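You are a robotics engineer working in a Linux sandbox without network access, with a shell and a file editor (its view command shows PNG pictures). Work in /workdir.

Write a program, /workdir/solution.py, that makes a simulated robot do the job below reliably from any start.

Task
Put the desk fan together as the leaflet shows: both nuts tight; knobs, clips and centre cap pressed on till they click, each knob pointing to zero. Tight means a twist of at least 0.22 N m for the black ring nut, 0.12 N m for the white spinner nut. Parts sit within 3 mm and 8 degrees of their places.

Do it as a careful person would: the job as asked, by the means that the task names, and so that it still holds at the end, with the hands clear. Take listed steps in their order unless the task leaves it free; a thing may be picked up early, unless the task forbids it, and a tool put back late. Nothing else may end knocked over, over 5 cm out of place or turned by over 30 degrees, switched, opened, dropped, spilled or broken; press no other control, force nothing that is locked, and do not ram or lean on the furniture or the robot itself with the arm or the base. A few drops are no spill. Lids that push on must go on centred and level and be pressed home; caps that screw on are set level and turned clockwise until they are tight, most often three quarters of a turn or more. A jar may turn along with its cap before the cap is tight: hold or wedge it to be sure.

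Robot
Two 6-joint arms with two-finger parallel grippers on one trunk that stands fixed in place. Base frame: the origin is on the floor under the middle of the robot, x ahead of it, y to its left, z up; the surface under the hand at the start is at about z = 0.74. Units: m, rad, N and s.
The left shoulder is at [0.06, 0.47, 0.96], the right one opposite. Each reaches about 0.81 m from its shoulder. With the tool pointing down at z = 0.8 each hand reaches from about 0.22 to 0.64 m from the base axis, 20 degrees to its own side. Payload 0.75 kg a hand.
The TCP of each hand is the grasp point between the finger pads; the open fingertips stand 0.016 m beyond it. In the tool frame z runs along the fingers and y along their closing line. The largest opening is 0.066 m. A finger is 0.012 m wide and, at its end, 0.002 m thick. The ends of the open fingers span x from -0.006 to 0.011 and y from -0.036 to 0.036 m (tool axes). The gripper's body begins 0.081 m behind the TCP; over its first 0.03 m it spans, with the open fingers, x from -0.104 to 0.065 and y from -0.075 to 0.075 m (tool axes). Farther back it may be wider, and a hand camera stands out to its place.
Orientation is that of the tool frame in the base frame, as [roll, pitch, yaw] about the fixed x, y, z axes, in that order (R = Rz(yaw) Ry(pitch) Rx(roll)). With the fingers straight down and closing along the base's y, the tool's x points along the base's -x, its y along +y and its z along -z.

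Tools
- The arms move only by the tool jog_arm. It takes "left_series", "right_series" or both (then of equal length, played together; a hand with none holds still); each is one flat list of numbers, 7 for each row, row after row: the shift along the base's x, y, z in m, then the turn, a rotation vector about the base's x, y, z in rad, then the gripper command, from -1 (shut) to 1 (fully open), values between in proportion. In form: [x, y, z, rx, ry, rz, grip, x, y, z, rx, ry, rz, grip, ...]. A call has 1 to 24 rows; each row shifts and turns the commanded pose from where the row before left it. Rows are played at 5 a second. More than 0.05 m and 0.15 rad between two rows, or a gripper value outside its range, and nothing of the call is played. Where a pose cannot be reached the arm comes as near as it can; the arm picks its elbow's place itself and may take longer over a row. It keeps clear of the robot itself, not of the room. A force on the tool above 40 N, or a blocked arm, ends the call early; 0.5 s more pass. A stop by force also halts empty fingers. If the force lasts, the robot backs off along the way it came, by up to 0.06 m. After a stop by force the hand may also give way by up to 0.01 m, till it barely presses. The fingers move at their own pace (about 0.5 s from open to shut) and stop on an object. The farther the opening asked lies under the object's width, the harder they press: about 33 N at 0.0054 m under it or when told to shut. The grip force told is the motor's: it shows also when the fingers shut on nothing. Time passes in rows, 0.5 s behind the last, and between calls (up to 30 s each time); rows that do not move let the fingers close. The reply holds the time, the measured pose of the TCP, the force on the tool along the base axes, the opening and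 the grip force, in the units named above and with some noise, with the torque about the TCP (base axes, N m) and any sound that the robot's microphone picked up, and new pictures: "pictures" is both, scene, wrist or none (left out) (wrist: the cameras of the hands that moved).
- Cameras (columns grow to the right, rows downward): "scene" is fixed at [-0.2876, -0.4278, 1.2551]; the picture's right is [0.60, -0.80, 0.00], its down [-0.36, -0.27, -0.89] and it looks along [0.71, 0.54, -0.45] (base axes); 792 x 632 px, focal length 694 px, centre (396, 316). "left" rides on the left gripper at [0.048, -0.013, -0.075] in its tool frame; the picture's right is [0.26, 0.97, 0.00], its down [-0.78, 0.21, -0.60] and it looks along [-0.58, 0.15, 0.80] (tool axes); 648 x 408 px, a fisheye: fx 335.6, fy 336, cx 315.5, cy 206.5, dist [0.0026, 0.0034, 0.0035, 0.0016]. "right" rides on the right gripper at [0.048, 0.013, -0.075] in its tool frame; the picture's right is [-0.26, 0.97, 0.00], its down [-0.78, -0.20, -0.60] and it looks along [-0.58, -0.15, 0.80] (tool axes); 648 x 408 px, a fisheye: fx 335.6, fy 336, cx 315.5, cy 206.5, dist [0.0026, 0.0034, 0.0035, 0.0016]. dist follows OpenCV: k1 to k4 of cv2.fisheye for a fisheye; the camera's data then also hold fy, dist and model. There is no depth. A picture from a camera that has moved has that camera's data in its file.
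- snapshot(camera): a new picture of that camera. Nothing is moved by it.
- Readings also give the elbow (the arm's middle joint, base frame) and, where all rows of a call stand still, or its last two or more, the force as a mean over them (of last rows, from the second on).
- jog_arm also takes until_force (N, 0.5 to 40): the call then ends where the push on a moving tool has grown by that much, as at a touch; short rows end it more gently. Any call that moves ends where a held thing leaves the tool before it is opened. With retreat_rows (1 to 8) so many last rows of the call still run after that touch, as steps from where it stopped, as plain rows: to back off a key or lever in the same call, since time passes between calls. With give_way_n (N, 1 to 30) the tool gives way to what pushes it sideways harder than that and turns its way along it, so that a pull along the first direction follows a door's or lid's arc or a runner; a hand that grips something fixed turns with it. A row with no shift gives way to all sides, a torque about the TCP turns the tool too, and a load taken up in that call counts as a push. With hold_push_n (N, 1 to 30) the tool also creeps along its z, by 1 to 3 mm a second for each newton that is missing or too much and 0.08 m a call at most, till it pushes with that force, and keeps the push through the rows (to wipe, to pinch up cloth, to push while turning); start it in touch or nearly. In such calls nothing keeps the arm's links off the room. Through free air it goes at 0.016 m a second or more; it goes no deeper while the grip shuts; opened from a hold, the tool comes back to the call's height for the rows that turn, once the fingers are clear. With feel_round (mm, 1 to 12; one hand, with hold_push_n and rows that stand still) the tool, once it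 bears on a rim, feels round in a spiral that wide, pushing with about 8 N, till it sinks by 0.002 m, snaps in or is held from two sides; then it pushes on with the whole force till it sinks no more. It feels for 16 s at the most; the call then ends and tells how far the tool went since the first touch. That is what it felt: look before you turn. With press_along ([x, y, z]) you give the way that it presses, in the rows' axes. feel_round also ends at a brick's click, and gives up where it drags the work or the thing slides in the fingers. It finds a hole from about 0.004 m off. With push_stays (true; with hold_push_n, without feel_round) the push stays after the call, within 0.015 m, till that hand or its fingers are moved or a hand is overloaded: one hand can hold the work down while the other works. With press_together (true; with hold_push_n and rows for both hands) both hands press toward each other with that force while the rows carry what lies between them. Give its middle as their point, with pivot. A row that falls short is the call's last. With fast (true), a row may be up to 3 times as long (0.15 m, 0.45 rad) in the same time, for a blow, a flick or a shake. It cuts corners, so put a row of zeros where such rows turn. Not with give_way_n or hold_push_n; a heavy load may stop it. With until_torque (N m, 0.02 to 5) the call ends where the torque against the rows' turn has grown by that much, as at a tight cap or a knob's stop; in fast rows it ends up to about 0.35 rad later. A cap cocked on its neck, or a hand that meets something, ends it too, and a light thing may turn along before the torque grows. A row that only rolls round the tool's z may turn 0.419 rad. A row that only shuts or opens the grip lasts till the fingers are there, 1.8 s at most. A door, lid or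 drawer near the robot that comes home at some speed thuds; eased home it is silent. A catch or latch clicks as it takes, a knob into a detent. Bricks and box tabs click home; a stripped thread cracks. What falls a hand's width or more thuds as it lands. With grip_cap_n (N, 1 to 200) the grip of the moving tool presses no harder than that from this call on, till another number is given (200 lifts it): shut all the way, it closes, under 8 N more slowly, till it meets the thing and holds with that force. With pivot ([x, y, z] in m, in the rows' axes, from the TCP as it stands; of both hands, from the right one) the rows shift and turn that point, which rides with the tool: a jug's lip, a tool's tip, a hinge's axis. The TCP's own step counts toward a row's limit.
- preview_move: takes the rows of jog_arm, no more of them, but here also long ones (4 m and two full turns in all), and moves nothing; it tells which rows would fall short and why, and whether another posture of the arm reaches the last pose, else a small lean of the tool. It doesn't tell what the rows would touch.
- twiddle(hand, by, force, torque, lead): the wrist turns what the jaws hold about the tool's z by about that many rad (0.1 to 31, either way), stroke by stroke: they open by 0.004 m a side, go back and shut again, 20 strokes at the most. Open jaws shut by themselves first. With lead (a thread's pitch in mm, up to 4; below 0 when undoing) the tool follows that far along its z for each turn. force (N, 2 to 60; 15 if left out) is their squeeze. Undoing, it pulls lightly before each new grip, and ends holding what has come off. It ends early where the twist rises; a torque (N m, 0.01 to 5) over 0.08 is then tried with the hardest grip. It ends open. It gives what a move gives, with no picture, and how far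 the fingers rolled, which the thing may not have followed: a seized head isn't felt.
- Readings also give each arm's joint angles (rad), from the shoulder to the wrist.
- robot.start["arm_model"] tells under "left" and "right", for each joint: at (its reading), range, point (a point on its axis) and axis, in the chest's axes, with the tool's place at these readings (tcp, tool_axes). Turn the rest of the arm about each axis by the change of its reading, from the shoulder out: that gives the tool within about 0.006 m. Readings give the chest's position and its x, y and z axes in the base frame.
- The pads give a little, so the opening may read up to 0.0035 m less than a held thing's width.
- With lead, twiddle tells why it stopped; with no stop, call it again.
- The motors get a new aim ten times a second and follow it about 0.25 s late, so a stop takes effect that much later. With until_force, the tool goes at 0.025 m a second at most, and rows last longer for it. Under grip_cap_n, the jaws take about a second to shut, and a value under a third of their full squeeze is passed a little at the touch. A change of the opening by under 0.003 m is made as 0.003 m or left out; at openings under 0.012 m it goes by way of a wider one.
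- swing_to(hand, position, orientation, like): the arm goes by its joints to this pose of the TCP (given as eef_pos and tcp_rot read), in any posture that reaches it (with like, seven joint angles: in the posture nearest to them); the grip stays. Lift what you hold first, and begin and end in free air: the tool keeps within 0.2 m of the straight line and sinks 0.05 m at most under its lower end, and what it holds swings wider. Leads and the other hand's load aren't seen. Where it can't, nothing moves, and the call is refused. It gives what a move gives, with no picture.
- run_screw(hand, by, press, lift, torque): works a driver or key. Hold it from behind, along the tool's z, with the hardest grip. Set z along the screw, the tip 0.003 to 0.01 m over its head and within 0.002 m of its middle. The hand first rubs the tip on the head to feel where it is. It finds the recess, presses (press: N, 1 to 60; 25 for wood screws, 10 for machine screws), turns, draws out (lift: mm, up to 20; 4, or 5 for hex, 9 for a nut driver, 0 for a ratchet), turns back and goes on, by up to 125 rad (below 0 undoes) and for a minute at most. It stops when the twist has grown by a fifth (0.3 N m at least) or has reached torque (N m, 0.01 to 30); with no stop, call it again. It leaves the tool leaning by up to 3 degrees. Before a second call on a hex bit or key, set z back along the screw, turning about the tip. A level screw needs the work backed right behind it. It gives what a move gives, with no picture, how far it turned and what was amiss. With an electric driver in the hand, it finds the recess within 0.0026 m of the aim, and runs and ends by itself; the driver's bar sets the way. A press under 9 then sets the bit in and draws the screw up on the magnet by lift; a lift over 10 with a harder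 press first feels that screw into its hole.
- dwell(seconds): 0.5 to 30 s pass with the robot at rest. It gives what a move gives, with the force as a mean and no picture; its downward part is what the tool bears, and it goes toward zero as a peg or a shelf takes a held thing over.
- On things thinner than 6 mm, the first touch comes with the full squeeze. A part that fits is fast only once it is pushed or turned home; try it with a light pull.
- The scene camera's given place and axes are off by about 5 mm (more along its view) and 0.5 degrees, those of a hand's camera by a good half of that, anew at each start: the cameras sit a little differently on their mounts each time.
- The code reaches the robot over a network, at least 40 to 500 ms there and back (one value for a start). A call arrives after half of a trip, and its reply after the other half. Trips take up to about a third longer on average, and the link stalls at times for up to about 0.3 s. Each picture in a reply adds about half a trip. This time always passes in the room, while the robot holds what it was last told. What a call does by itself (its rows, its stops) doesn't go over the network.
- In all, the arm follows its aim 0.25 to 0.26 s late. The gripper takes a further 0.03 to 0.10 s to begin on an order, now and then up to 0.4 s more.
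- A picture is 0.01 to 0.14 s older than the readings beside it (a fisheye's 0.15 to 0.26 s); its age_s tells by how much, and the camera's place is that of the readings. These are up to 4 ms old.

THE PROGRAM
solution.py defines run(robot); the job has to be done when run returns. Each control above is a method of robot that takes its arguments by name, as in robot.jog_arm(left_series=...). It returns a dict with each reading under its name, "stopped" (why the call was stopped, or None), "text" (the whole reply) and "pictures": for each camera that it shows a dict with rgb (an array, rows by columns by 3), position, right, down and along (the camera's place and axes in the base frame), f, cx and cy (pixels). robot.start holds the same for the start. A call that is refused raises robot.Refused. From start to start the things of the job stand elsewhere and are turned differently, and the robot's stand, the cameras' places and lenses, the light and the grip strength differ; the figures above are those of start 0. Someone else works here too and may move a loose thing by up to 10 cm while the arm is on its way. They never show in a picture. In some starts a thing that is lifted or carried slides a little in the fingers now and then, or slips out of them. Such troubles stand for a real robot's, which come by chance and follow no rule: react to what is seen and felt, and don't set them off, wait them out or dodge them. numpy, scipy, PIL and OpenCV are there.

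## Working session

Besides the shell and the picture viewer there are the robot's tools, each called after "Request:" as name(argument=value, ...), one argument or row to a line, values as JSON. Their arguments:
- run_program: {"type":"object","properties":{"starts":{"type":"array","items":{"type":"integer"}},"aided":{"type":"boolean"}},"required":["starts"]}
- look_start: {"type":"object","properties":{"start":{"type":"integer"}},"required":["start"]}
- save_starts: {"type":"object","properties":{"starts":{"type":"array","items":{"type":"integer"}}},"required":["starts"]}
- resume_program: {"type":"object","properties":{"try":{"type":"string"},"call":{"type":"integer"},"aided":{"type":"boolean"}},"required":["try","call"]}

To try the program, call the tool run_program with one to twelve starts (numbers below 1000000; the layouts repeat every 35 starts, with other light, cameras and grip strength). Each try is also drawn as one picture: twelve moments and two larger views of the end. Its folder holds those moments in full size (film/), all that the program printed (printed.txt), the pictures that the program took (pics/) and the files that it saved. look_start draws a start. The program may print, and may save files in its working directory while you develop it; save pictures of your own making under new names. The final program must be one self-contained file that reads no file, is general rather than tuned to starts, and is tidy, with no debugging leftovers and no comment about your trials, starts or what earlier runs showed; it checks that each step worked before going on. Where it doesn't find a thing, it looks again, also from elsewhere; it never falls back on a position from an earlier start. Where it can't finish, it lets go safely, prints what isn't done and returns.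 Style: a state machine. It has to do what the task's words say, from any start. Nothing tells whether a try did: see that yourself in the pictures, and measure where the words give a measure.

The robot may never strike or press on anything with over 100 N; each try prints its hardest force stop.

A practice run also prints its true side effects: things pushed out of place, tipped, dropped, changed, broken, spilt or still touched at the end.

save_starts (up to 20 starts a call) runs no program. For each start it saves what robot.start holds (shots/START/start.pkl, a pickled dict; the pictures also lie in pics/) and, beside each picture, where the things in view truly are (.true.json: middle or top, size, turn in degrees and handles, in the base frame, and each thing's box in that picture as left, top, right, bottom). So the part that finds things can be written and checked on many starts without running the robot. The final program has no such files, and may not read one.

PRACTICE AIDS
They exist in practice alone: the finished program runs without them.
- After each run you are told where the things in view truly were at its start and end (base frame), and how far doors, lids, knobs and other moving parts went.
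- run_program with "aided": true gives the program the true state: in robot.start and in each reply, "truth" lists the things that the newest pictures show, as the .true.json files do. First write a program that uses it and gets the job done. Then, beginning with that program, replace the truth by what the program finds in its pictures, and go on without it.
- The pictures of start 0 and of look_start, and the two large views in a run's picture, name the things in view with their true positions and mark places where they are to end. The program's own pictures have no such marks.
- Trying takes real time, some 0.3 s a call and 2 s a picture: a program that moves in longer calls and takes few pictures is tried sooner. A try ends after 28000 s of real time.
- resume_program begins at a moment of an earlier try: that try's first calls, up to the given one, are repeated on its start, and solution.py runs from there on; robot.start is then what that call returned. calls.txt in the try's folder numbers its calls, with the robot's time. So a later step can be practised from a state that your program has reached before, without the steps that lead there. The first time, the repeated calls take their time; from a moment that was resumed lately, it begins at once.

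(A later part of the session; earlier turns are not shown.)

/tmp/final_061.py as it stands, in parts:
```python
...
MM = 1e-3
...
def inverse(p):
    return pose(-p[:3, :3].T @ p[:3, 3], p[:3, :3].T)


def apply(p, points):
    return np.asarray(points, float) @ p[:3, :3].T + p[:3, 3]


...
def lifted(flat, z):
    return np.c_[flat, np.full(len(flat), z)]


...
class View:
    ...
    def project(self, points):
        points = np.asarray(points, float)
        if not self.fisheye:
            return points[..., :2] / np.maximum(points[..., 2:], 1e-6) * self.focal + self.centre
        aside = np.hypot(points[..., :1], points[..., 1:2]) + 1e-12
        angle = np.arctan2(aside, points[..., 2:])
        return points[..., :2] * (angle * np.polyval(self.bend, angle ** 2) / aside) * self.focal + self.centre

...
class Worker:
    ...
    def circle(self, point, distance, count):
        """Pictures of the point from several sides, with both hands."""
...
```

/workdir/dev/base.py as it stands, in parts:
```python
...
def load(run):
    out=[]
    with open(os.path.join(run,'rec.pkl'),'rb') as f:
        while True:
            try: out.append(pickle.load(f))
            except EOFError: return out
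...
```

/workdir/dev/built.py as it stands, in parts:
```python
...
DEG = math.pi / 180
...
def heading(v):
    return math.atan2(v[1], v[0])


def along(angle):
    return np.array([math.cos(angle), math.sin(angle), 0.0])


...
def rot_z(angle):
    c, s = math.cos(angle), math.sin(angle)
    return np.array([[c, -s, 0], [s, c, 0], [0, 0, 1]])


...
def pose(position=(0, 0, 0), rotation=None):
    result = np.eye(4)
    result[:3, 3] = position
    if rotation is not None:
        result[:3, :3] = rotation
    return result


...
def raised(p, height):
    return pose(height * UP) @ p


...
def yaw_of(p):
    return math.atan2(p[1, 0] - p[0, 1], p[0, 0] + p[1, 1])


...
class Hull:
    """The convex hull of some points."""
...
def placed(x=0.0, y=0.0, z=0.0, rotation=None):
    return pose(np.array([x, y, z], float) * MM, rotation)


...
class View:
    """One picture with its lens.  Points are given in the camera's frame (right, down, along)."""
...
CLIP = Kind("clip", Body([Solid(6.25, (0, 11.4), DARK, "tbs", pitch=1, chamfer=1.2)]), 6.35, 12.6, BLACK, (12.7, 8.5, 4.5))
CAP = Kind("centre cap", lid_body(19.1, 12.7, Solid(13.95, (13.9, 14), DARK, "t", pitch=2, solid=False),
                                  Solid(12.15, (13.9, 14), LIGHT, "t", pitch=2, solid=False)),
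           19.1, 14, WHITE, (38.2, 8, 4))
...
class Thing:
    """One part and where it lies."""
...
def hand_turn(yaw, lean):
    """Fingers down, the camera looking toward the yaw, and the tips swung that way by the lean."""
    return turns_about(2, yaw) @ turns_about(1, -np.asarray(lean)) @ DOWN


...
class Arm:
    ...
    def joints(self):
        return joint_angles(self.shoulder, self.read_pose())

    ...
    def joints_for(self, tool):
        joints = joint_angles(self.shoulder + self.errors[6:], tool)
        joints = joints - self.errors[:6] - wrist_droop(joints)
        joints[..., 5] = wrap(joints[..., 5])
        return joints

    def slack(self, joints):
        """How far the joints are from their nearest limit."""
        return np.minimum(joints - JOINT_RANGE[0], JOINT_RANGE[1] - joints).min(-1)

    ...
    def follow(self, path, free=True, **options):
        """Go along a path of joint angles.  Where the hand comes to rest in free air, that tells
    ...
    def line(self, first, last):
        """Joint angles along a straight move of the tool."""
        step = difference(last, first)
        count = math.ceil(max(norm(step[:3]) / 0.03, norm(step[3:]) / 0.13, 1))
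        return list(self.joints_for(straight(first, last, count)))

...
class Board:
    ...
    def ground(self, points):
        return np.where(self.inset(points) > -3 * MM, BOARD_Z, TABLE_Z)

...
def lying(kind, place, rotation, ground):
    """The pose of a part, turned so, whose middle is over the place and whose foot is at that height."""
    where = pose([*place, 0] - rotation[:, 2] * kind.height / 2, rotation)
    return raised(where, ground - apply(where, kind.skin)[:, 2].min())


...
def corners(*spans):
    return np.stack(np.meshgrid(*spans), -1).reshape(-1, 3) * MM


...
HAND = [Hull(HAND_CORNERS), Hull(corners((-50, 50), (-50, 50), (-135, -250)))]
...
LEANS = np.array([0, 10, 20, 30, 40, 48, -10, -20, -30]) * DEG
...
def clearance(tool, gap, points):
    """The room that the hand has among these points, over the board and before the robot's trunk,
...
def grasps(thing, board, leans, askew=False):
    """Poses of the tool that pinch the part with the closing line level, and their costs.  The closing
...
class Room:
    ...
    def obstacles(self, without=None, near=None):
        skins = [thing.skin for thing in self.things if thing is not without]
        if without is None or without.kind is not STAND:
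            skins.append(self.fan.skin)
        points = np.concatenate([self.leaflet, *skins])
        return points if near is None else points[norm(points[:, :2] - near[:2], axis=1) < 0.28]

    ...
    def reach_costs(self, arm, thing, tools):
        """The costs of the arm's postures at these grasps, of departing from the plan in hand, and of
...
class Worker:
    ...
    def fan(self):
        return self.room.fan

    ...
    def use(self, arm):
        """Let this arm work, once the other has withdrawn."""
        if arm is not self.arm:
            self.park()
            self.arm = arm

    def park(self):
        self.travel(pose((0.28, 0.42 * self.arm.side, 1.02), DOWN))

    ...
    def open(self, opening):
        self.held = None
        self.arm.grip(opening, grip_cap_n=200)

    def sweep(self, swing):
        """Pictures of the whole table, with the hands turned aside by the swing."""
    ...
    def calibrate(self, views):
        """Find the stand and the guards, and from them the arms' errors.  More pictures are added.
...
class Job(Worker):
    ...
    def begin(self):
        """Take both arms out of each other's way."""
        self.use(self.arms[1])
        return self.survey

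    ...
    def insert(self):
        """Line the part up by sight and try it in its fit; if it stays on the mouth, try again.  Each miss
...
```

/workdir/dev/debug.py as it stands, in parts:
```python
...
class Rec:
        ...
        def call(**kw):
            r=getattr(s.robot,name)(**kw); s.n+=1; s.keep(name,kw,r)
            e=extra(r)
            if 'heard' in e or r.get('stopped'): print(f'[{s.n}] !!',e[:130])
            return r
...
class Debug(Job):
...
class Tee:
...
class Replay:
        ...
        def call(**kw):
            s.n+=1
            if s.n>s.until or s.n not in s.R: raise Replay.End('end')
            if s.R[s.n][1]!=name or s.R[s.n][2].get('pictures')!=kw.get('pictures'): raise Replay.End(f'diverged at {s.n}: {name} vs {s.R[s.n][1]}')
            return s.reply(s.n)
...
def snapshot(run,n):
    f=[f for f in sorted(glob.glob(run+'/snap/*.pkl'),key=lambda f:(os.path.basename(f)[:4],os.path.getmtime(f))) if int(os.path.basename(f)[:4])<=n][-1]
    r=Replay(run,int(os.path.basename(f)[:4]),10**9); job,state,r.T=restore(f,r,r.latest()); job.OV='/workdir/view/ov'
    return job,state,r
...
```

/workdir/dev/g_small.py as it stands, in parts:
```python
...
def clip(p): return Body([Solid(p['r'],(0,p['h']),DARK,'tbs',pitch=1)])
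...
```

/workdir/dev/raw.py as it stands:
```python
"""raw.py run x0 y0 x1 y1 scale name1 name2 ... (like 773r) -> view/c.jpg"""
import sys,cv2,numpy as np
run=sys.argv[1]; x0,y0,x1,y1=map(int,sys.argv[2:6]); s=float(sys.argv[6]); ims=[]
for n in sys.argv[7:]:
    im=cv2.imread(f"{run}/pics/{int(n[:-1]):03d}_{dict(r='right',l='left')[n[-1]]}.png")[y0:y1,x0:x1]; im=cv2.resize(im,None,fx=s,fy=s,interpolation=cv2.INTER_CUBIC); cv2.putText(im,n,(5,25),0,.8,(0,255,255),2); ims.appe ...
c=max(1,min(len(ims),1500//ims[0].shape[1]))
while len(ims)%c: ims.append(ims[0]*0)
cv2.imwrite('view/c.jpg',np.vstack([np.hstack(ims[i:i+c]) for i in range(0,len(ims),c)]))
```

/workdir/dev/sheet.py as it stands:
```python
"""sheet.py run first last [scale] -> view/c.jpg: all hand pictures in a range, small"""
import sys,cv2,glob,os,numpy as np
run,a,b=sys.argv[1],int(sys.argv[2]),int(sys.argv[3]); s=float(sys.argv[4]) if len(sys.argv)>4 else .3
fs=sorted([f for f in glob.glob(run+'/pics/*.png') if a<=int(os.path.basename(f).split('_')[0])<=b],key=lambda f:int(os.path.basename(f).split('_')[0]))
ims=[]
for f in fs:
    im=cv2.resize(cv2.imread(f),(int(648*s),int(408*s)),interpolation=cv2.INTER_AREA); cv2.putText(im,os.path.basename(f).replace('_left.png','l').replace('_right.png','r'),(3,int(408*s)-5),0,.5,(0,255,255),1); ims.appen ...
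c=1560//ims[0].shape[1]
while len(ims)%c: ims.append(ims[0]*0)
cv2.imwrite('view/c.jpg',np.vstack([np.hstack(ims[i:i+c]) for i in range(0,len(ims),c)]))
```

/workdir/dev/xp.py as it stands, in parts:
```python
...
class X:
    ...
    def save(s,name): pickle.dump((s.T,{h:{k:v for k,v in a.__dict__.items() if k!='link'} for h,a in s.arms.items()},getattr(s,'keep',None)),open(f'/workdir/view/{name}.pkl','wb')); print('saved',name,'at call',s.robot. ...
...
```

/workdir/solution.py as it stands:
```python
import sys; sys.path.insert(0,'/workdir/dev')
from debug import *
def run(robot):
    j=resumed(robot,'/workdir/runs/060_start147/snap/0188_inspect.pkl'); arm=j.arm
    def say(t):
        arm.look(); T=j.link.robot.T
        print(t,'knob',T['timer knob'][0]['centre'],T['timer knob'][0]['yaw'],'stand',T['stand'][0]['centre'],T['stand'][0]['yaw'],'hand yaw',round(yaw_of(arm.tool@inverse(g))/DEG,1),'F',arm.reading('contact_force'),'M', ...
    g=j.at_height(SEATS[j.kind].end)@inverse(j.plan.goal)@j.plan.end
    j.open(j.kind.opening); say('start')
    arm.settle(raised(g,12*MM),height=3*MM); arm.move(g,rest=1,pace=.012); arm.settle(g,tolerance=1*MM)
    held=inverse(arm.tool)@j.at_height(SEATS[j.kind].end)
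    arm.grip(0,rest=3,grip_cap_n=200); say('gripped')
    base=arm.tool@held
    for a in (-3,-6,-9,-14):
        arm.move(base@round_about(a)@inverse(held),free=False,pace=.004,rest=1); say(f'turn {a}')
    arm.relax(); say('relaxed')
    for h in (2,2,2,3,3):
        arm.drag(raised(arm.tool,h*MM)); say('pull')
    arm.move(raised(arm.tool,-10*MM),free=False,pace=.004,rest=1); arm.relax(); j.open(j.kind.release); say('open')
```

View /workdir/view/c.jpg

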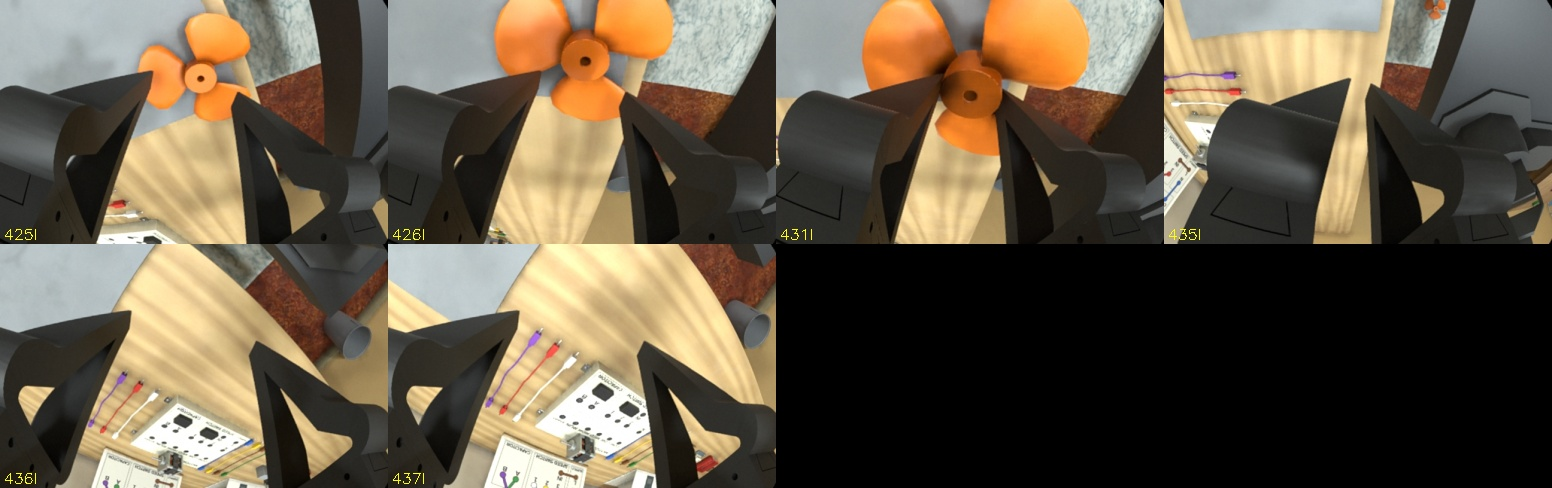

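```bash
cd /workdir && cat > dev/where.py <<'E'
"""where.py run: picture numbers at which a sweep begins"""
import json,glob,os,sys
for run in sys.argv[1:]:
    fs=sorted(glob.glob(f'runs/{run}/pics/*.json'),key=lambda f:int(os.path.basename(f).split('_')[0]))
    P=[(os.path.basename(f)[:-5],json.load(open(f))['position']) for f in fs]
    for i,(n,p) in enumerate(P):
        if 'left' in n and p[2]>1.05 and p[1]>.35 and p[0]<.26: print(run,n,'after',[(m,[round(x,2) for x in q]) for m,q in P[max(0,i-4):i]])
E
python dev/where.py 061_start212 061_start205 061_start210 061_start208
```

```text
061_start212 004_left after [('000_left', [0.29, 0.07, 1.05]), ('000_scene', [0.05, -0.96, 1.23]), ('000_right', [0.33, -0.17, 1.08])]
061_start212 157_left after [('128_right', [0.31, -0.16, 1.0]), ('129_right', [0.26, -0.21, 0.98]), ('131_right', [0.32, -0.18, 1.0]), ('154_right', [0.32, -0.02, 0.99])]
061_start212 826_left after [('810_left', [0.44, 0.16, 0.95]), ('812_right', [0.22, -0.49, 0.92]), ('813_right', [0.28, -0.52, 0.87]), ('824_right', [0.28, -0.52, 0.87])]
061_start212 864_left after [('849_left', [0.23, -0.02, 1.04]), ('851_right', [0.22, -0.49, 0.92]), ('852_right', [0.3, -0.51, 0.87]), ('862_right', [0.3, -0.51, 0.86])]
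061_start205 004_left after [('000_left', [0.22, 0.08, 1.16]), ('000_scene', [0.17, -0.72, 1.39]), ('000_right', [0.26, -0.17, 1.17])]
061_start205 134_left after [('096_left', [0.3, 0.04, 0.98]), ('099_right', [0.31, 0.05, 1.0]), ('100_right', [0.32, 0.02, 1.0]), ('132_right', [0.39, -0.04, 1.01])]
061_start205 207_left after [('197_left', [0.23, 0.07, 0.87]), ('199_right', [0.36, -0.32, 0.93]), ('200_right', [0.41, -0.27, 0.86]), ('203_right', [0.41, -0.27, 0.89])]
061_start205 505_left after [('489_left', [0.37, -0.05, 1.0]), ('492_left', [0.37, -0.04, 0.99]), ('498_left', [0.37, -0.04, 1.0]), ('504_left', [0.42, 0.11, 0.87])]
061_start205 532_left after [('525_left', [0.41, 0.09, 1.06]), ('527_left', [0.3, 0.2, 0.99]), ('528_left', [0.18, 0.2, 1.01]), ('529_left', [0.23, -0.03, 1.04])]
061_start205 919_left after [('903_left', [0.54, 0.12, 0.82]), ('907_left', [0.54, 0.12, 0.82]), ('910_left', [0.54, 0.12, 0.83]), ('917_left', [0.56, 0.05, 0.9])]
061_start210 004_left after [('000_left', [0.33, 0.16, 1.05]), ('000_scene', [0.18, 0.06, 1.81]), ('000_right', [0.28, -0.11, 1.12])]
061_start210 155_left after [('121_left', [0.3, 0.04, 0.99]), ('124_right', [0.3, 0.06, 1.0]), ('125_right', [0.32, 0.04, 1.0]), ('153_right', [0.38, -0.03, 1.0])]
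061_start210 711_left after [('697_right', [0.27, -0.23, 0.87]), ('699_right', [0.45, -0.08, 0.99]), ('702_right', [0.45, -0.08, 1.01]), ('709_right', [0.37, -0.18, 0.87])]
061_start210 790_left after [('775_right', [0.37, -0.15, 0.86]), ('777_right', [0.45, -0.09, 0.98]), ('781_right', [0.45, -0.09, 1.0]), ('788_right', [0.37, -0.2, 0.86])]
061_start208 003_left after [('000_left', [0.37, 0.36, 1.11]), ('000_scene', [0.2, 0.96, 1.4]), ('000_right', [0.3, -0.06, 1.05])]
061_start208 115_left after [('104_left', [0.35, 0.32, 0.87]), ('107_right', [0.34, -0.05, 0.9]), ('108_right', [0.42, 0.03, 0.82]), ('111_right', [0.42, 0.03, 0.85])]
061_start208 233_left after [('209_left', [0.36, 0.06, 1.0]), ('210_left', [0.32, 0.01, 1.0]), ('212_left', [0.36, 0.06, 1.0]), ('232_left', [0.37, 0.07, 1.0])]
```

```bash
cd /workdir && ls runs/061_start212/pics | grep png | grep "^8[89]\|^9" | tr '\n' ' '; python dev/raw.py runs/061_start212 0 0 648 408 0.75 812r 813r 824r 851r 852r 862r; cp view/c.jpg view/d.jpg; python dev/sheet.py runs/061_start205 455 504 0.48
```

```text
880_right.png 883_left.png 884_left.png 885_left.png 886_left.png 889_right.png 891_right.png 893_right.png 894_right.png 895_right.png 902_right.png 904_right.png 906_right.png 917_right.png 925_right.png 926_right.png 927_right.png 928_right.png 937_right.png 939_right.png 941_right.png 945_right.png 946_right.png 948_right.png 951_right.png 957_right.png 
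```

View /workdir/view/d.jpg

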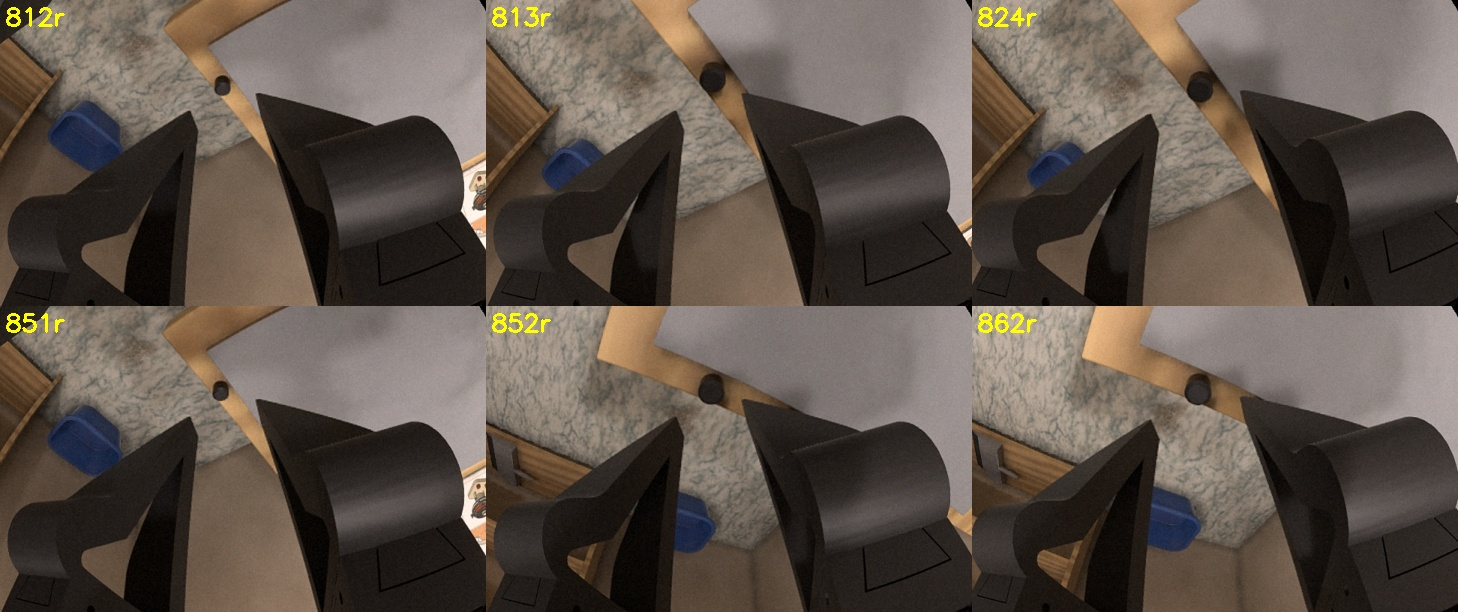

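View /workdir/view/c.jpg

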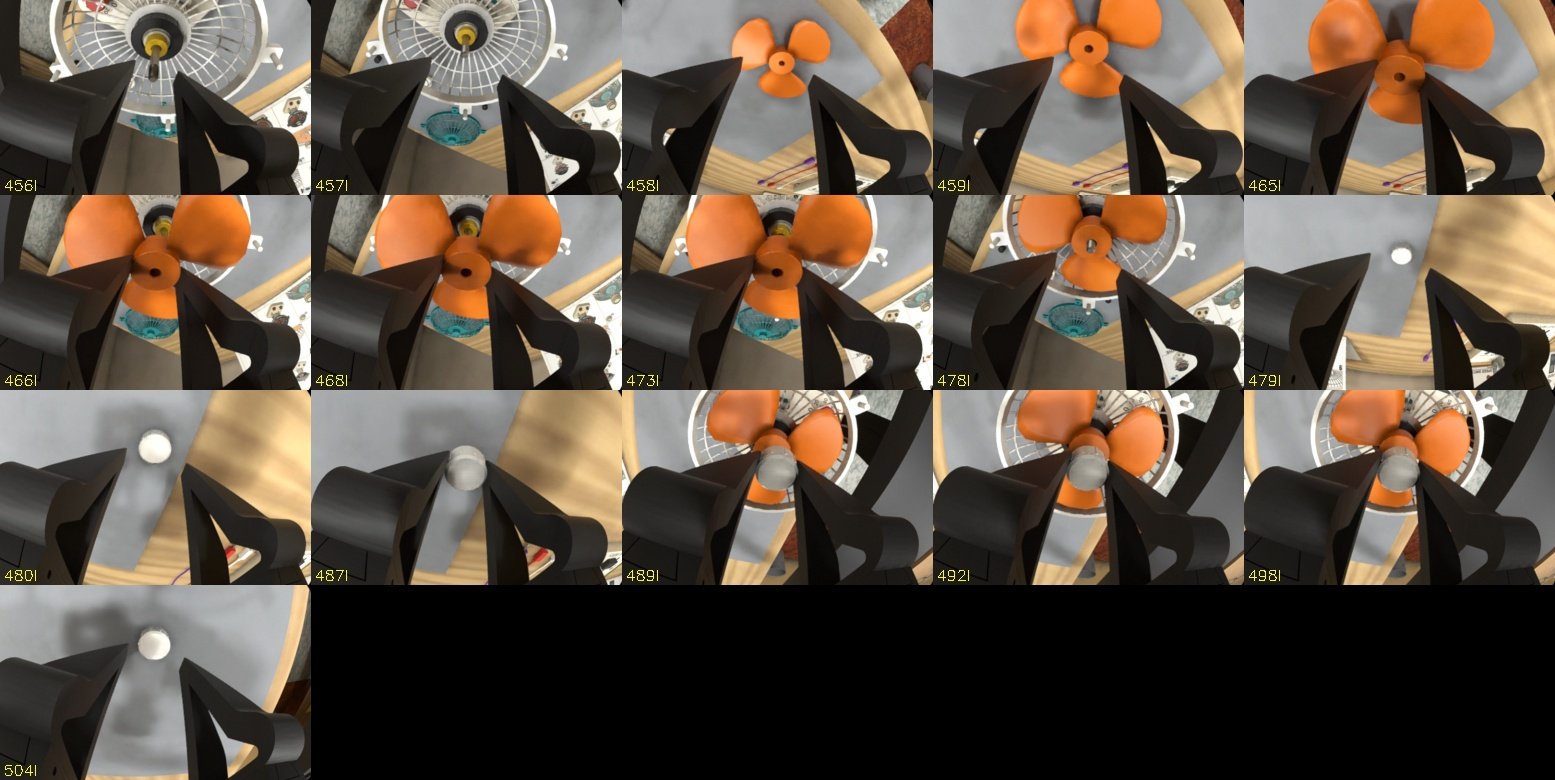

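```bash
cd /workdir && cat dev/x_body.py; cat dev/t_body.py; cat dev/t_fish.py; ls runs/061_start211/film | head -20; ls shots | wc -l; ls shots/0 shots/0/pics
```

```text
import sys; sys.path.insert(0,'/workdir/dev')
from debug import *
def run(robot):
    link=Link(robot); arm=Arm(link,'right'); other=Arm(link,'left'); log=[]
    other.play([other.joints_for(pose((0.28,0.42,1.02),DOWN))])
    here=linkage(arm.shoulder,arm.aim)[0]
    for y in (-.2,0.02):
      for x in (.16,.19,.22,.245,.27,.295):
        for yaw,lean in ((0,0),(0,20),(0,34),(0,48),(60,30),(90,0),(180,0),(180,-15),(180,-30),(-60,30),(120,-20),(0,-20)):
            path=[pose((x,y,z),hand_turn(yaw*DEG,lean*DEG)) for z in np.arange(.93,.75,-.008)]
            rows=[[*difference(b,a),0] for a,b in zip([here]+path,path)]
            try: t=robot.preview_move(right_series=np.ravel(rows).tolist())['text']
            except robot.Refused as e: t=str(e)
            log.append(((x,y,yaw,lean),path,t))
    pickle.dump(log,open('log.pkl','wb'))
import sys,re; sys.path.insert(0,'/workdir/dev')
from debug import *
log=pickle.load(open('/workdir/runs/044_start101/log.pkl','rb'))
sh=np.array([0.06,-0.47,0.96])
T={}
for c,path,t in log:
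    m=re.search(r'\(row (\d+): ([^;]*); short by ([\d.]+) m',t)
    if not m: v='  ok'
    elif 'body' in m.group(2): v='%4.0f'%((path[int(m.group(1))-1][2,3]+float(m.group(3)))*1e3)
    else: v='   ?'
    T.setdefault((c[1],c[2],c[3]),[]).append(v)
print('x',(.16,.19,.22,.245,.27,.295))
for k in sorted(T,key=lambda k:k[1:]): print('%18s'%str(k),*T[k])
import sys,time; sys.path.insert(0,'/workdir/dev')
import debug; from debug import *
job,state,r=debug.snapshot('runs/048_start123',835)
room=job.room; room.fan.parts=room.fan.parts[:11]; cap=[t for t in room.things if t.kind is CAP]
c=room.fan.pose[:2,3]; print(c,yaw_of(room.fan.pose)/DEG); rng=np.random.default_rng(0)
for rad in (.085,.1,.115,.13,.15):
    row=''
    for a in range(0,360,20):
        spot=c+rad*along(a*DEG)[:2]; th=Thing(CLIP,lying(CLIP,spot,rot_z(rng.uniform(0,6.3))@rot_y(90*DEG),room.board.ground(spot)))
        room.things=cap+[th]
        if Thing(STAND,room.fan.pose).covers(spot): row+='S'; continue
        if room.can_pick(th): row+='o'; continue
        room.askew=True; row+='f' if room.can_pick(th) else '.'; room.askew=False
    print(rad,row)
00_0s.png
01_57s.png
02_139s.png
03_221s.png
04_344s.png
05_565s.png
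06_778s.png
07_1015s.png
08_1254s.png
09_1585s.png
10_1956s.png
11_2318s.png
35
shots/0:
pics
start.pkl

shots/0/pics:
000_left.json
000_left.png
000_left.true.json
000_right.json
000_right.png
000_right.true.json
000_scene.json
000_scene.png
000_scene.true.json
```

```bash
cd /workdir && python - <<'E'
import json,glob,numpy as np
out=[]
for f in glob.glob('runs/061_*/pics/000_scene.json')+glob.glob('shots/*/pics/000_scene.json'):
    d=json.load(open(f)); p=np.array(d['position']); a=np.array(d['along'])
    q=p+0.42*a
    out.append((min(np.linalg.norm(q-[.3,s*.2,1.08]) for s in(1,-1)),f.split('/')[1],p.round(2),a.round(2),d['f']))
for o in sorted(out,key=lambda o:o[0])[:8]: print(o)
E
```

```text
(np.float64(0.12309131166739593), '8', array([ 0.27, -0.6 ,  1.39]), array([ 0.23,  0.75, -0.62]), 725.5)
(np.float64(0.1626056154626893), '13', array([ 0.11, -0.64,  1.39]), array([ 0.42,  0.68, -0.6 ]), 756.4)
(np.float64(0.1995961077877022), '061_start204', array([ 0.18, -0.77,  1.22]), array([ 0.26,  0.88, -0.4 ]), 792.6)
(np.float64(0.21456683301013688), '061_start205', array([ 0.17, -0.72,  1.39]), array([ 0.22,  0.76, -0.61]), 732.8)
(np.float64(0.238303284962671), '061_start203', array([0.25, 0.65, 1.55]), array([ 0.17, -0.64, -0.75]), 619.2)
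(np.float64(0.24100365738303645), '32', array([ 0.14, -0.8 ,  1.13]), array([ 0.3 ,  0.9 , -0.31]), 716.9)
(np.float64(0.24329291339453354), '15', array([ 0.18, -0.81,  1.17]), array([ 0.25,  0.9 , -0.36]), 760.7)
(np.float64(0.24425086253276573), '21', array([ 0.05, -0.74,  1.23]), array([ 0.48,  0.73, -0.49]), 864.7)
```

```bash
cd /workdir && cat > dev/x_hand.py <<'E'
import sys; sys.path.insert(0,'/workdir/dev')
from debug import *
def run(robot):
    sys.stdout=Tee()
    j=Debug(Rec(robot)); j.begin(); views=j.sweep(0); j.calibrate(views)
    arm=j.arms[1]; j.use(arm); j.park()
    cam=View(robot.start['pictures']['scene']); P=cam.pose[:3,3]+0.52*cam.pose[:3,2]; P[2]=max(P[2],1.04)
    h=heading(cam.pose[:3,2]); log=[]
    for way,lean in ((0,0),(0,35),(180,35),(180,70),(90,45),(-90,45),(0,70)):
        T=pose(P,hand_turn(h+way*DEG,lean*DEG))@placed(0,0,100)
        q=arm.joints_for(T); q[5]=0
        if arm.slack(q)<-0.1: print('skip',way,lean,q); continue
        tw=np.linspace(-2.75,2.75,8)
        for t in (tw if arm.joints[5]<0 else tw[::-1]):
            q[5]=t; arm.follow([q.copy()],rest=3)
            r=j.link.call('snapshot',camera='scene'); log.append((arm.tool,r['pictures']['scene']))
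    pickle.dump(log,open('hand.pkl','wb'))
E
cp dev/x_hand.py solution.py
```

```text
(no output)
```

Request:
run_program(
  starts=[8,32],
  aided=true,
)

```text
start 8: the program ran to its end; ended at 234 s after 122 calls; force stops 0; side effects: none; picture: runs/063_start8/film.png
truly, at the start (base frame, m): desk fan stand middle [0.485, 0.15, 0.82], turned -90.0 degrees; small white guard middle [0.485, 0.361, 0.772], turned -2.0 degrees; hub spacer middle [0.284, 0.447, 0.752], turned -20.0 degrees; small orange propeller middle [0.312, 0.278, 0.758], turned 116.0 degrees; small teal guard middle [0.571, -0.021, 0.77], turned 172.0 degrees; black speed knob middle [0.435, -0.05, 0.756], turned -20.0 degrees; red timer knob middle [0.612, 0.163, 0.756], turned 65.0 degrees; black ring nut middle [0.323, 0.548, 0.751], turned -157.0 degrees; white spinner nut middle [0.434, 0.504, 0.755], turned 30.0 degrees; rim clip middle [0.466, -0.23, 0.754], turned -157.0 degrees; rim clip middle [0.586, 0.093, 0.754], turned -101.0 degrees; rim clip middle [0.462, -0.136, 0.754], turned -152.0 degrees; rim clip middle [0.297, 0.015, 0.754], turned -56.0 degrees; centre cap middle [0.401, 0.013, 0.755], turned 51.0 degrees; grey work board middle [0.452, 0.15, 0.744], turned -90.0 degrees
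truly, at the end (base frame, m): desk fan stand middle [0.485, 0.15, 0.82], turned -90.0 degrees; small white guard middle [0.485, 0.361, 0.772], turned -2.0 degrees; hub spacer middle [0.284, 0.447, 0.752], turned -20.0 degrees; small orange propeller middle [0.312, 0.278, 0.758], turned 116.0 degrees; small teal guard middle [0.571, -0.021, 0.77], turned 172.0 degrees; black speed knob middle [0.435, -0.05, 0.756], turned -20.0 degrees; red timer knob middle [0.612, 0.163, 0.756], turned 65.0 degrees; black ring nut middle [0.323, 0.548, 0.751], turned -157.0 degrees; white spinner nut middle [0.434, 0.504, 0.755], turned 30.0 degrees; rim clip middle [0.466, -0.23, 0.754], turned -157.0 degrees; rim clip middle [0.586, 0.093, 0.754], turned -101.0 degrees; rim clip middle [0.462, -0.136, 0.754], turned -152.0 degrees; rim clip middle [0.297, 0.015, 0.754], turned -56.0 degrees; centre cap middle [0.401, 0.013, 0.755], turned 51.0 degrees; grey work board middle [0.452, 0.15, 0.744], turned -90.0 degrees; purple plug middle [0.543, 0.641, 0.746], turned 90.0 degrees

start 32: the program ran to its end; ended at 241 s after 137 calls; force stops 0; side effects: none; picture: runs/063_start32/film.png
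truly, at the start (base frame, m): desk fan stand middle [0.561, 0.091, 0.82], turned -99.0 degrees; small white guard middle [0.537, 0.26, 0.772], turned -90.0 degrees; hub spacer middle [0.4, 0.462, 0.747], turned -3.0 degrees; small orange propeller middle [0.365, 0.271, 0.758], turned -90.0 degrees; small teal guard middle [0.534, -0.15, 0.77], turned -90.0 degrees; black speed knob middle [0.549, -0.04, 0.756], turned -3.0 degrees; red timer knob middle [0.367, -0.29, 0.756], turned 98.0 degrees; black ring nut middle [0.611, 0.423, 0.753], turned -42.0 degrees; white spinner nut middle [0.486, 0.445, 0.755], turned 169.0 degrees; rim clip middle [0.286, 0.174, 0.754], turned -32.0 degrees; rim clip middle [0.44, 0.123, 0.754], turned 105.0 degrees; rim clip middle [0.586, -0.266, 0.754], turned -138.0 degrees; rim clip middle [0.426, -0.213, 0.754], turned -67.0 degrees; centre cap middle [0.304, -0.301, 0.755], turned 78.0 degrees; grey work board middle [0.456, 0.056, 0.744], turned -90.0 degrees
truly, at the end (base frame, m): desk fan stand middle [0.561, 0.091, 0.82], turned -99.0 degrees; small white guard middle [0.537, 0.26, 0.772], turned -90.0 degrees; small orange propeller middle [0.365, 0.271, 0.758], turned -90.0 degrees; small teal guard middle [0.534, -0.15, 0.77], turned -90.0 degrees; black speed knob middle [0.549, -0.04, 0.756], turned -3.0 degrees; red timer knob middle [0.367, -0.29, 0.756], turned 98.0 degrees; black ring nut middle [0.611, 0.423, 0.753], turned -42.0 degrees; white spinner nut middle [0.486, 0.445, 0.755], turned 169.0 degrees; rim clip middle [0.286, 0.174, 0.754], turned -32.0 degrees; rim clip middle [0.44, 0.123, 0.754], turned 105.0 degrees; rim clip middle [0.586, -0.266, 0.754], turned -138.0 degrees; rim clip middle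 [0.426, -0.213, 0.754], turned -67.0 degrees; centre cap middle [0.304, -0.301, 0.755], turned 78.0 degrees; purple plug middle [0.543, 0.541, 0.746], turned 90.0 degrees; red plug middle [0.543, 0.583, 0.746], turned 90.0 degrees; grey work board middle [0.456, 0.056, 0.744], turned -90.0 degrees
```

```bash
cd /workdir && cp dev/final_061.py solution.py && cat > dev/t_hand.py <<'E'
import sys; sys.path.insert(0,'/workdir/dev')
from debug import *
log=pickle.load(open('runs/063_start32/hand.pkl','rb')); print(len(log))
ims=[]
for k in map(int,sys.argv[1:]):
    T,p=log[k]; v=View(p); im=np.ascontiguousarray(np.asarray(p['rgb'])[:,:,::-1]); im=(255*(im/255.)**0.6).astype(np.uint8)
    px=lambda P: v.project(apply(inverse(v.pose)@T,np.array(P,float)*MM))
    c=np.array([(-104,-75),(65,-75),(65,75),(-104,75)])
    for z in (-81,-111): cv2.polylines(im,[np.round(px(lifted(c,z))).astype(np.int32)],True,(0,255,0),1)
    for s in(1,-1): cv2.circle(im,tuple(np.round(px([2.5,33*s,16])).astype(int)),2,(0,0,255),-1)
    m=px([0,0,-90]).astype(int); ims.append(cv2.getRectSubPix(im,(390,390),(float(m[0]),float(m[1])))); cv2.putText(ims[-1],str(k),(5,20),0,.7,(0,255,255),2)
cv2.imwrite('view/c.jpg',np.vstack([np.hstack(ims[i:i+4]) for i in range(0,len(ims),4)]))
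E
python dev/t_hand.py 0 1 2 3 16 17 18 19 24 25 26 27; grep skip runs/063_start*/log.txt
```

```text
56
runs/063_start8/log.txt:skip 180 70 [ 0.8  0.6  1.3 -0.7  2.4  0. ]
```

View /workdir/view/c.jpg

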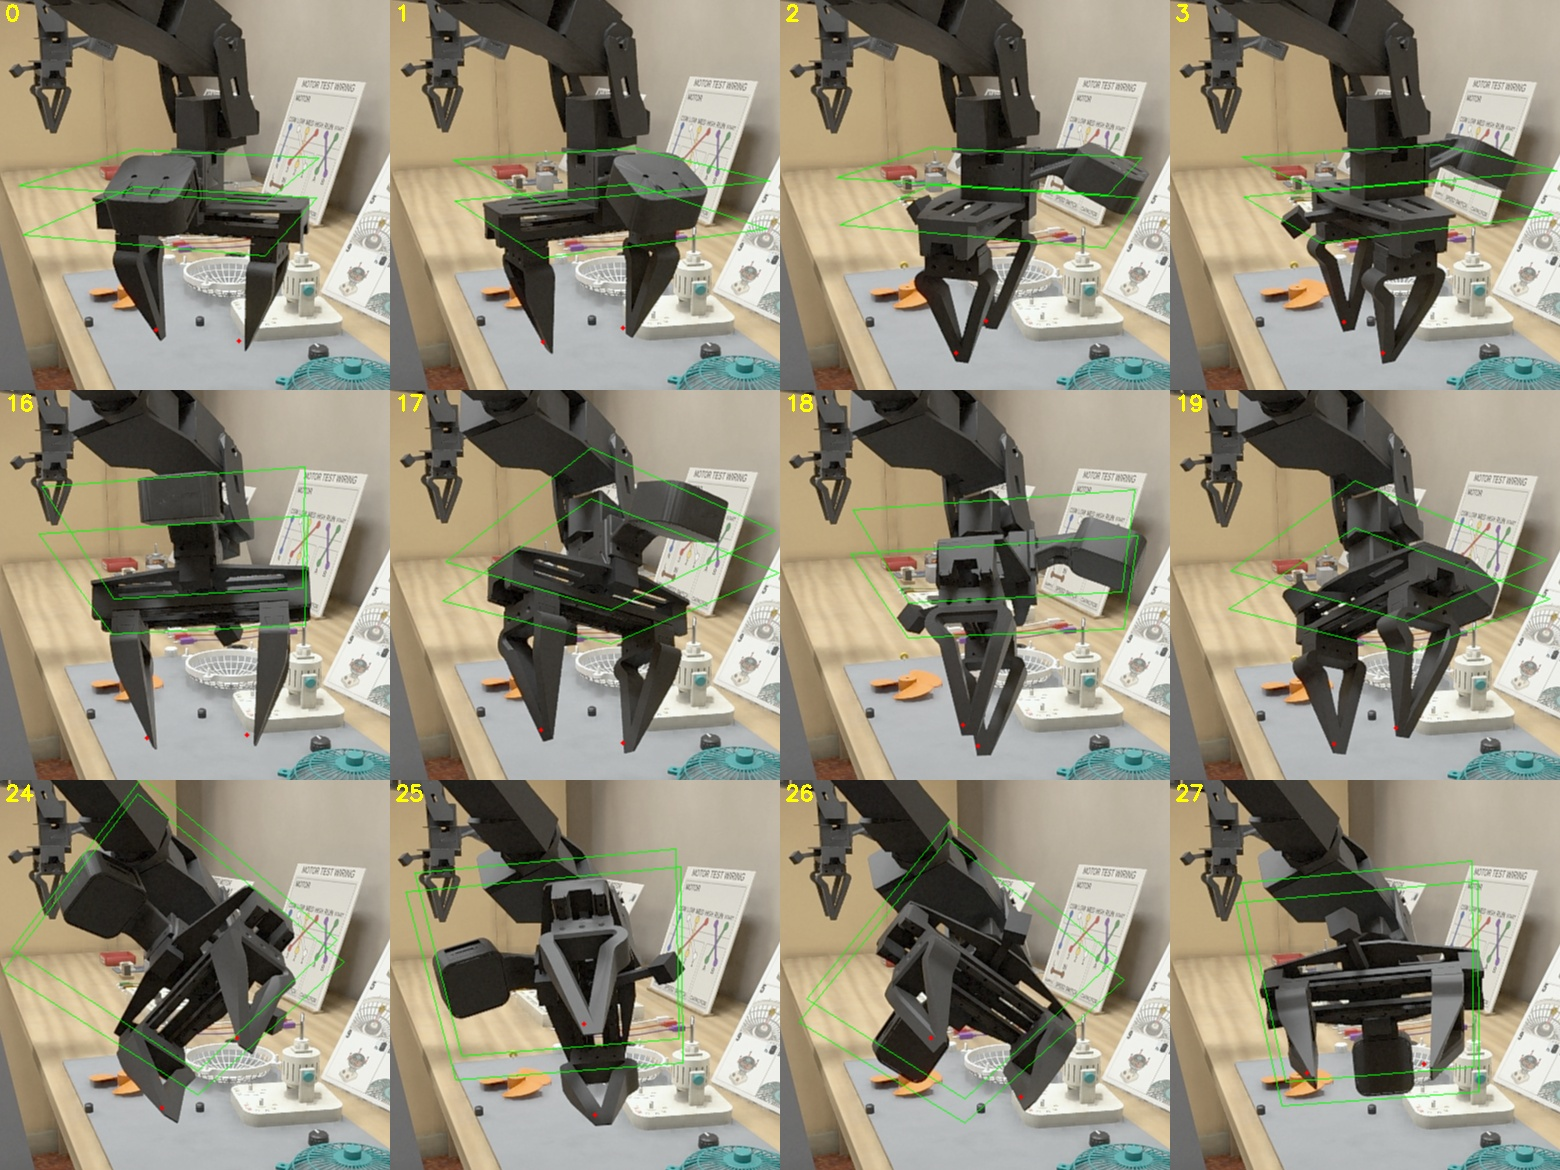

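```bash
cd /workdir && cat > dev/t_hand2.py <<'E'
import sys; sys.path.insert(0,'/workdir/dev')
from debug import *
from scipy.optimize import minimize
st=2.5
xs,ys,zs=np.arange(-120,80.1,st),np.arange(-90,90.1,st),np.arange(-200,25,st)
G=np.stack(np.meshgrid(xs,ys,zs,indexing='ij'),-1).reshape(-1,3)*MM
votes=np.zeros(len(G))
for run in ('063_start32',):
    log=pickle.load(open(f'runs/{run}/hand.pkl','rb'))
    V=[]
    bg=np.quantile(np.array([np.asarray(p['rgb']) for T,p in log[::2]]),0.9,axis=0)
    for T,p in log:
        im=np.asarray(p['rgb']).astype(float); back=(im.max(2)>125)|(im.max(2)-im.min(2)>28)|((np.abs(im-bg).max(2)<18)&(im.max(2)>90))
        v=View(p); v.smooth=None; V.append((T,v,cv2.GaussianBlur(back.astype(np.float32),(0,0),.7)))
    def carve(P,d,V):
        n=np.zeros(len(P))
        for T,v,b in V:
            u=np.round(v.project(apply(inverse(v.pose)@pose(d[:3]*MM)@T@pose(rotation=rot_z(d[3]*DEG)),P))).astype(int)
            ok=(u>=0).all(1)&(u[:,0]<b.shape[1])&(u[:,1]<b.shape[0]); n[ok]+=b[u[ok,1],u[ok,0]]
        return n
    rng=np.random.default_rng(0); S=G[rng.choice(len(G),120000)]+rng.uniform(-1,1,(120000,3))*MM; S=S[carve(S,np.zeros(4),V)<12]
    r=minimize(lambda d:-np.exp(-carve(S,d,V)).sum(),np.zeros(4),method='Nelder-Mead',options=dict(initial_simplex=np.r_[np.zeros((1,4)),4*np.eye(4)],maxfev=150)); print(r.x,r.fun)
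    votes+=carve(G,r.x,V)
O=(votes<2.5).reshape(len(xs),len(ys),len(zs)); np.save('/tmp/hand.npy',G[O.ravel()])
def panel(M,a,b,t):
    im=cv2.resize((255-np.clip(M*14+60*(M>0),0,255)).astype(np.uint8).T,None,fx=6,fy=6,interpolation=cv2.INTER_NEAREST); im=cv2.cvtColor(im,cv2.COLOR_GRAY2BGR)
    for i,x in enumerate(a):
        if x%20==0: cv2.line(im,(6*i+3,0),(6*i+3,999),(0,160,0),1); cv2.putText(im,str(int(x)),(6*i+4,12),0,.4,(0,0,255))
    for i,x in enumerate(b):
        if x%20==0: cv2.line(im,(0,6*i+3),(999,6*i+3),(0,160,0),1); cv2.putText(im,str(int(x)),(0,6*i),0,.4,(255,0,0))
    cv2.putText(im,t,(50,40),0,.7,(0,0,255),2)
    return cv2.copyMakeBorder(im,0,560-im.shape[0],0,10,0)
cv2.imwrite('view/c.jpg',np.hstack([panel(O.sum(1),xs,zs,'xz'),panel(O.sum(0),ys,zs,'yz'),panel(O[:,:,zs>-140].sum(2),xs,ys,'xy')]))
E
python dev/t_hand2.py
```

```text
[ 5.3  2.2 -7.8  1. ] -4289.538845930979
```

View /workdir/view/c.jpg

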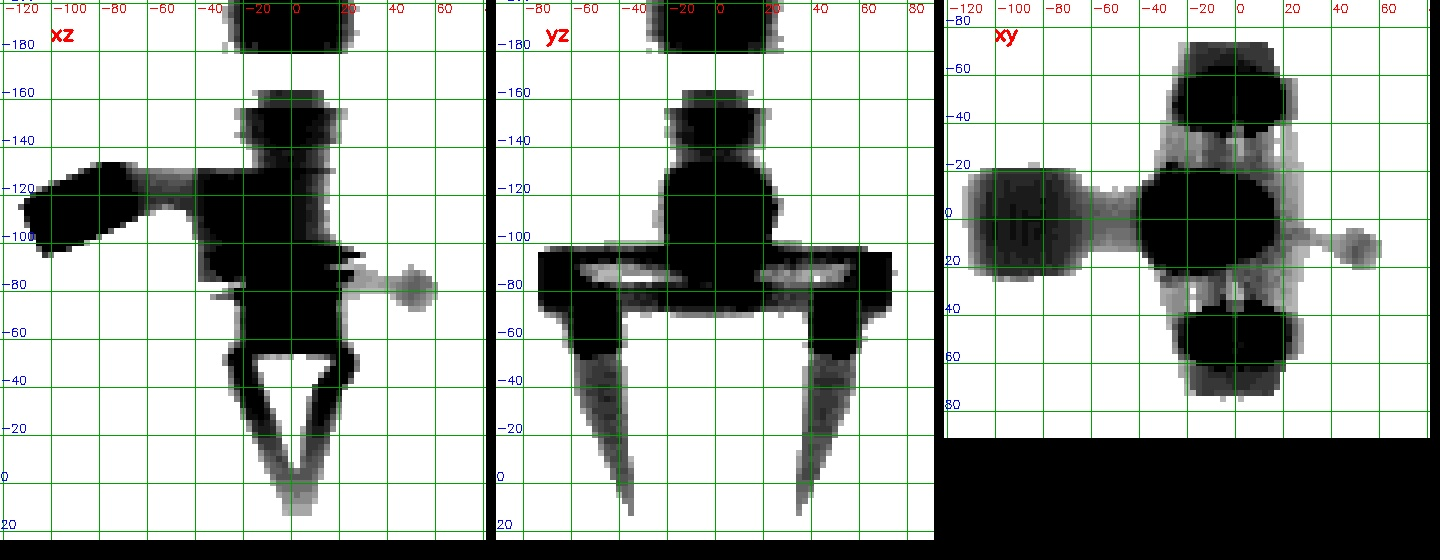

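```bash
cd /workdir && cat > dev/t_fish2.py <<'E'
import sys,time; sys.path.insert(0,'/workdir/dev')
import debug,built; from debug import *
job,state,r=debug.snapshot('runs/060_start147',600)
room=job.room; room.fan.parts=room.fan.parts[:8]; room.things=[]; room.near=None; room.shunned=[]
c=room.fan.pose[:2,3]; print(c,yaw_of(room.fan.pose)/DEG); rng=np.random.default_rng(0)
old=built.HAND,built.HAND_CORNERS
rail=np.r_[corners((-24,20),(-75,75),(-71,-100)),corners((-40,29),(-22,22),(-71,-100))]
spur=np.array([(x,y,z) for y in(-25,25) for x,z in((-104,-94),(-113,-116),(-75,-136),(28,-136),(28,-84),(-40,-84))])*MM
cam=corners((20,65),(-22,22),(-70,-92))
new=[Hull(rail),Hull(spur),Hull(cam),built.HAND[1]],np.r_[rail,spur,cam]
def ok(th,mode):
    built.HAND,built.HAND_CORNERS=old if mode==0 else new
    tools=grasps(th,room.board,LEANS,True)[0]; around=room.obstacles(th,th.middle)
    reached=np.min([room.reach_costs(a,th,tools) for a in room.arms],0)<math.inf
    for t in tools[reached]:
        if mode<2: path=(raised(t,h) for h in((0,.035) if mode==0 else (0,.025,.05,.075,.1)))
        else: path=(t@placed(0,0,-h) for h in(0,25,50,75,100))
        if all(clearance(p,th.kind.opening,around)>2.5*MM for p in path): return True
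for kind in (CLIP,CAP):
  print(kind.name)
  for rad in (.07,.08,.09,.1,.11,.12,.13,.14):
    row=''
    for a in range(-180,180,15):
        spot=c+rad*along(a*DEG)[:2]; th=Thing(kind,lying(kind,spot,np.eye(3),room.board.ground(spot))); room.things=[th]
        if np.all(np.abs(apply(inverse(room.fan.pose),[*spot,0])[:2]/MM-(0,-22))<np.array((62,72))+kind.radius/MM) or spot[0]<.25: row+='#'; continue
        row+=next((ch for m,ch in enumerate('ovs') if ok(th,m)),'.')
    print('%.2f'%rad,row)
E
time python dev/t_fish2.py
```

```text
Traceback (most recent call last):
  File "/workdir/dev/t_fish2.py", line 3, in <module>
    job,state,r=debug.snapshot('runs/060_start147',600)
                ~~~~~~~~~~~~~~^^^^^^^^^^^^^^^^^^^^^^^^^
  File "/workdir/dev/debug.py", line 126, in snapshot
    r=Replay(run,int(os.path.basename(f)[:4]),10**9); job,state,r.T=restore(f,r,r.latest()); job.OV='/workdir/view/ov'
  File "/workdir/dev/debug.py", line 105, in __init__
    names=sorted({int(f.split('_')[0]) for f in os.listdir(run+'/pics') if f.endswith('.png')})
                                                ~~~~~~~~~~^^^^^^^^^^^^^
FileNotFoundError: [Errno 2] No such file or directory: 'runs/060_start147/pics'

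real	0m0.548s
user	0m0.491s
sys	0m0.050s
```

```bash
cd /workdir && for d in runs/0[45]*_* runs/060_*; do mkdir -p $d/pics; done; time python dev/t_fish2.py
```

```text
[ 0.4 -0. ] -75.60226468689746
clip
0.07 #######.###.....###.####
0.08 #####.ooos....ss#soss.##
0.09 #####oooooo..svoooooss##
0.10 ####voooooossvvooooovv.#
0.11 ##.#ooooooovsvooooooov.#
0.12 ##..oooooooovvooooooov.#
0.13 ###oooooooovvvoooooooo##
0.14 ###.oooooooovoooooooo.##
centre cap
0.07 #############.##########
0.08 ###########...s#########
0.09 ######ooo##..sso##oos###
0.10 #####oooooosssvooooovs##
0.11 #####oooooossvooooooov##
0.12 ##.#oooooooosvooooooov.#
0.13 ####ooooooovvvoooooooo##
0.14 ###ooooooooovooooooooo##
real	0m28.365s
user	0m28.025s
sys	0m0.079s
```

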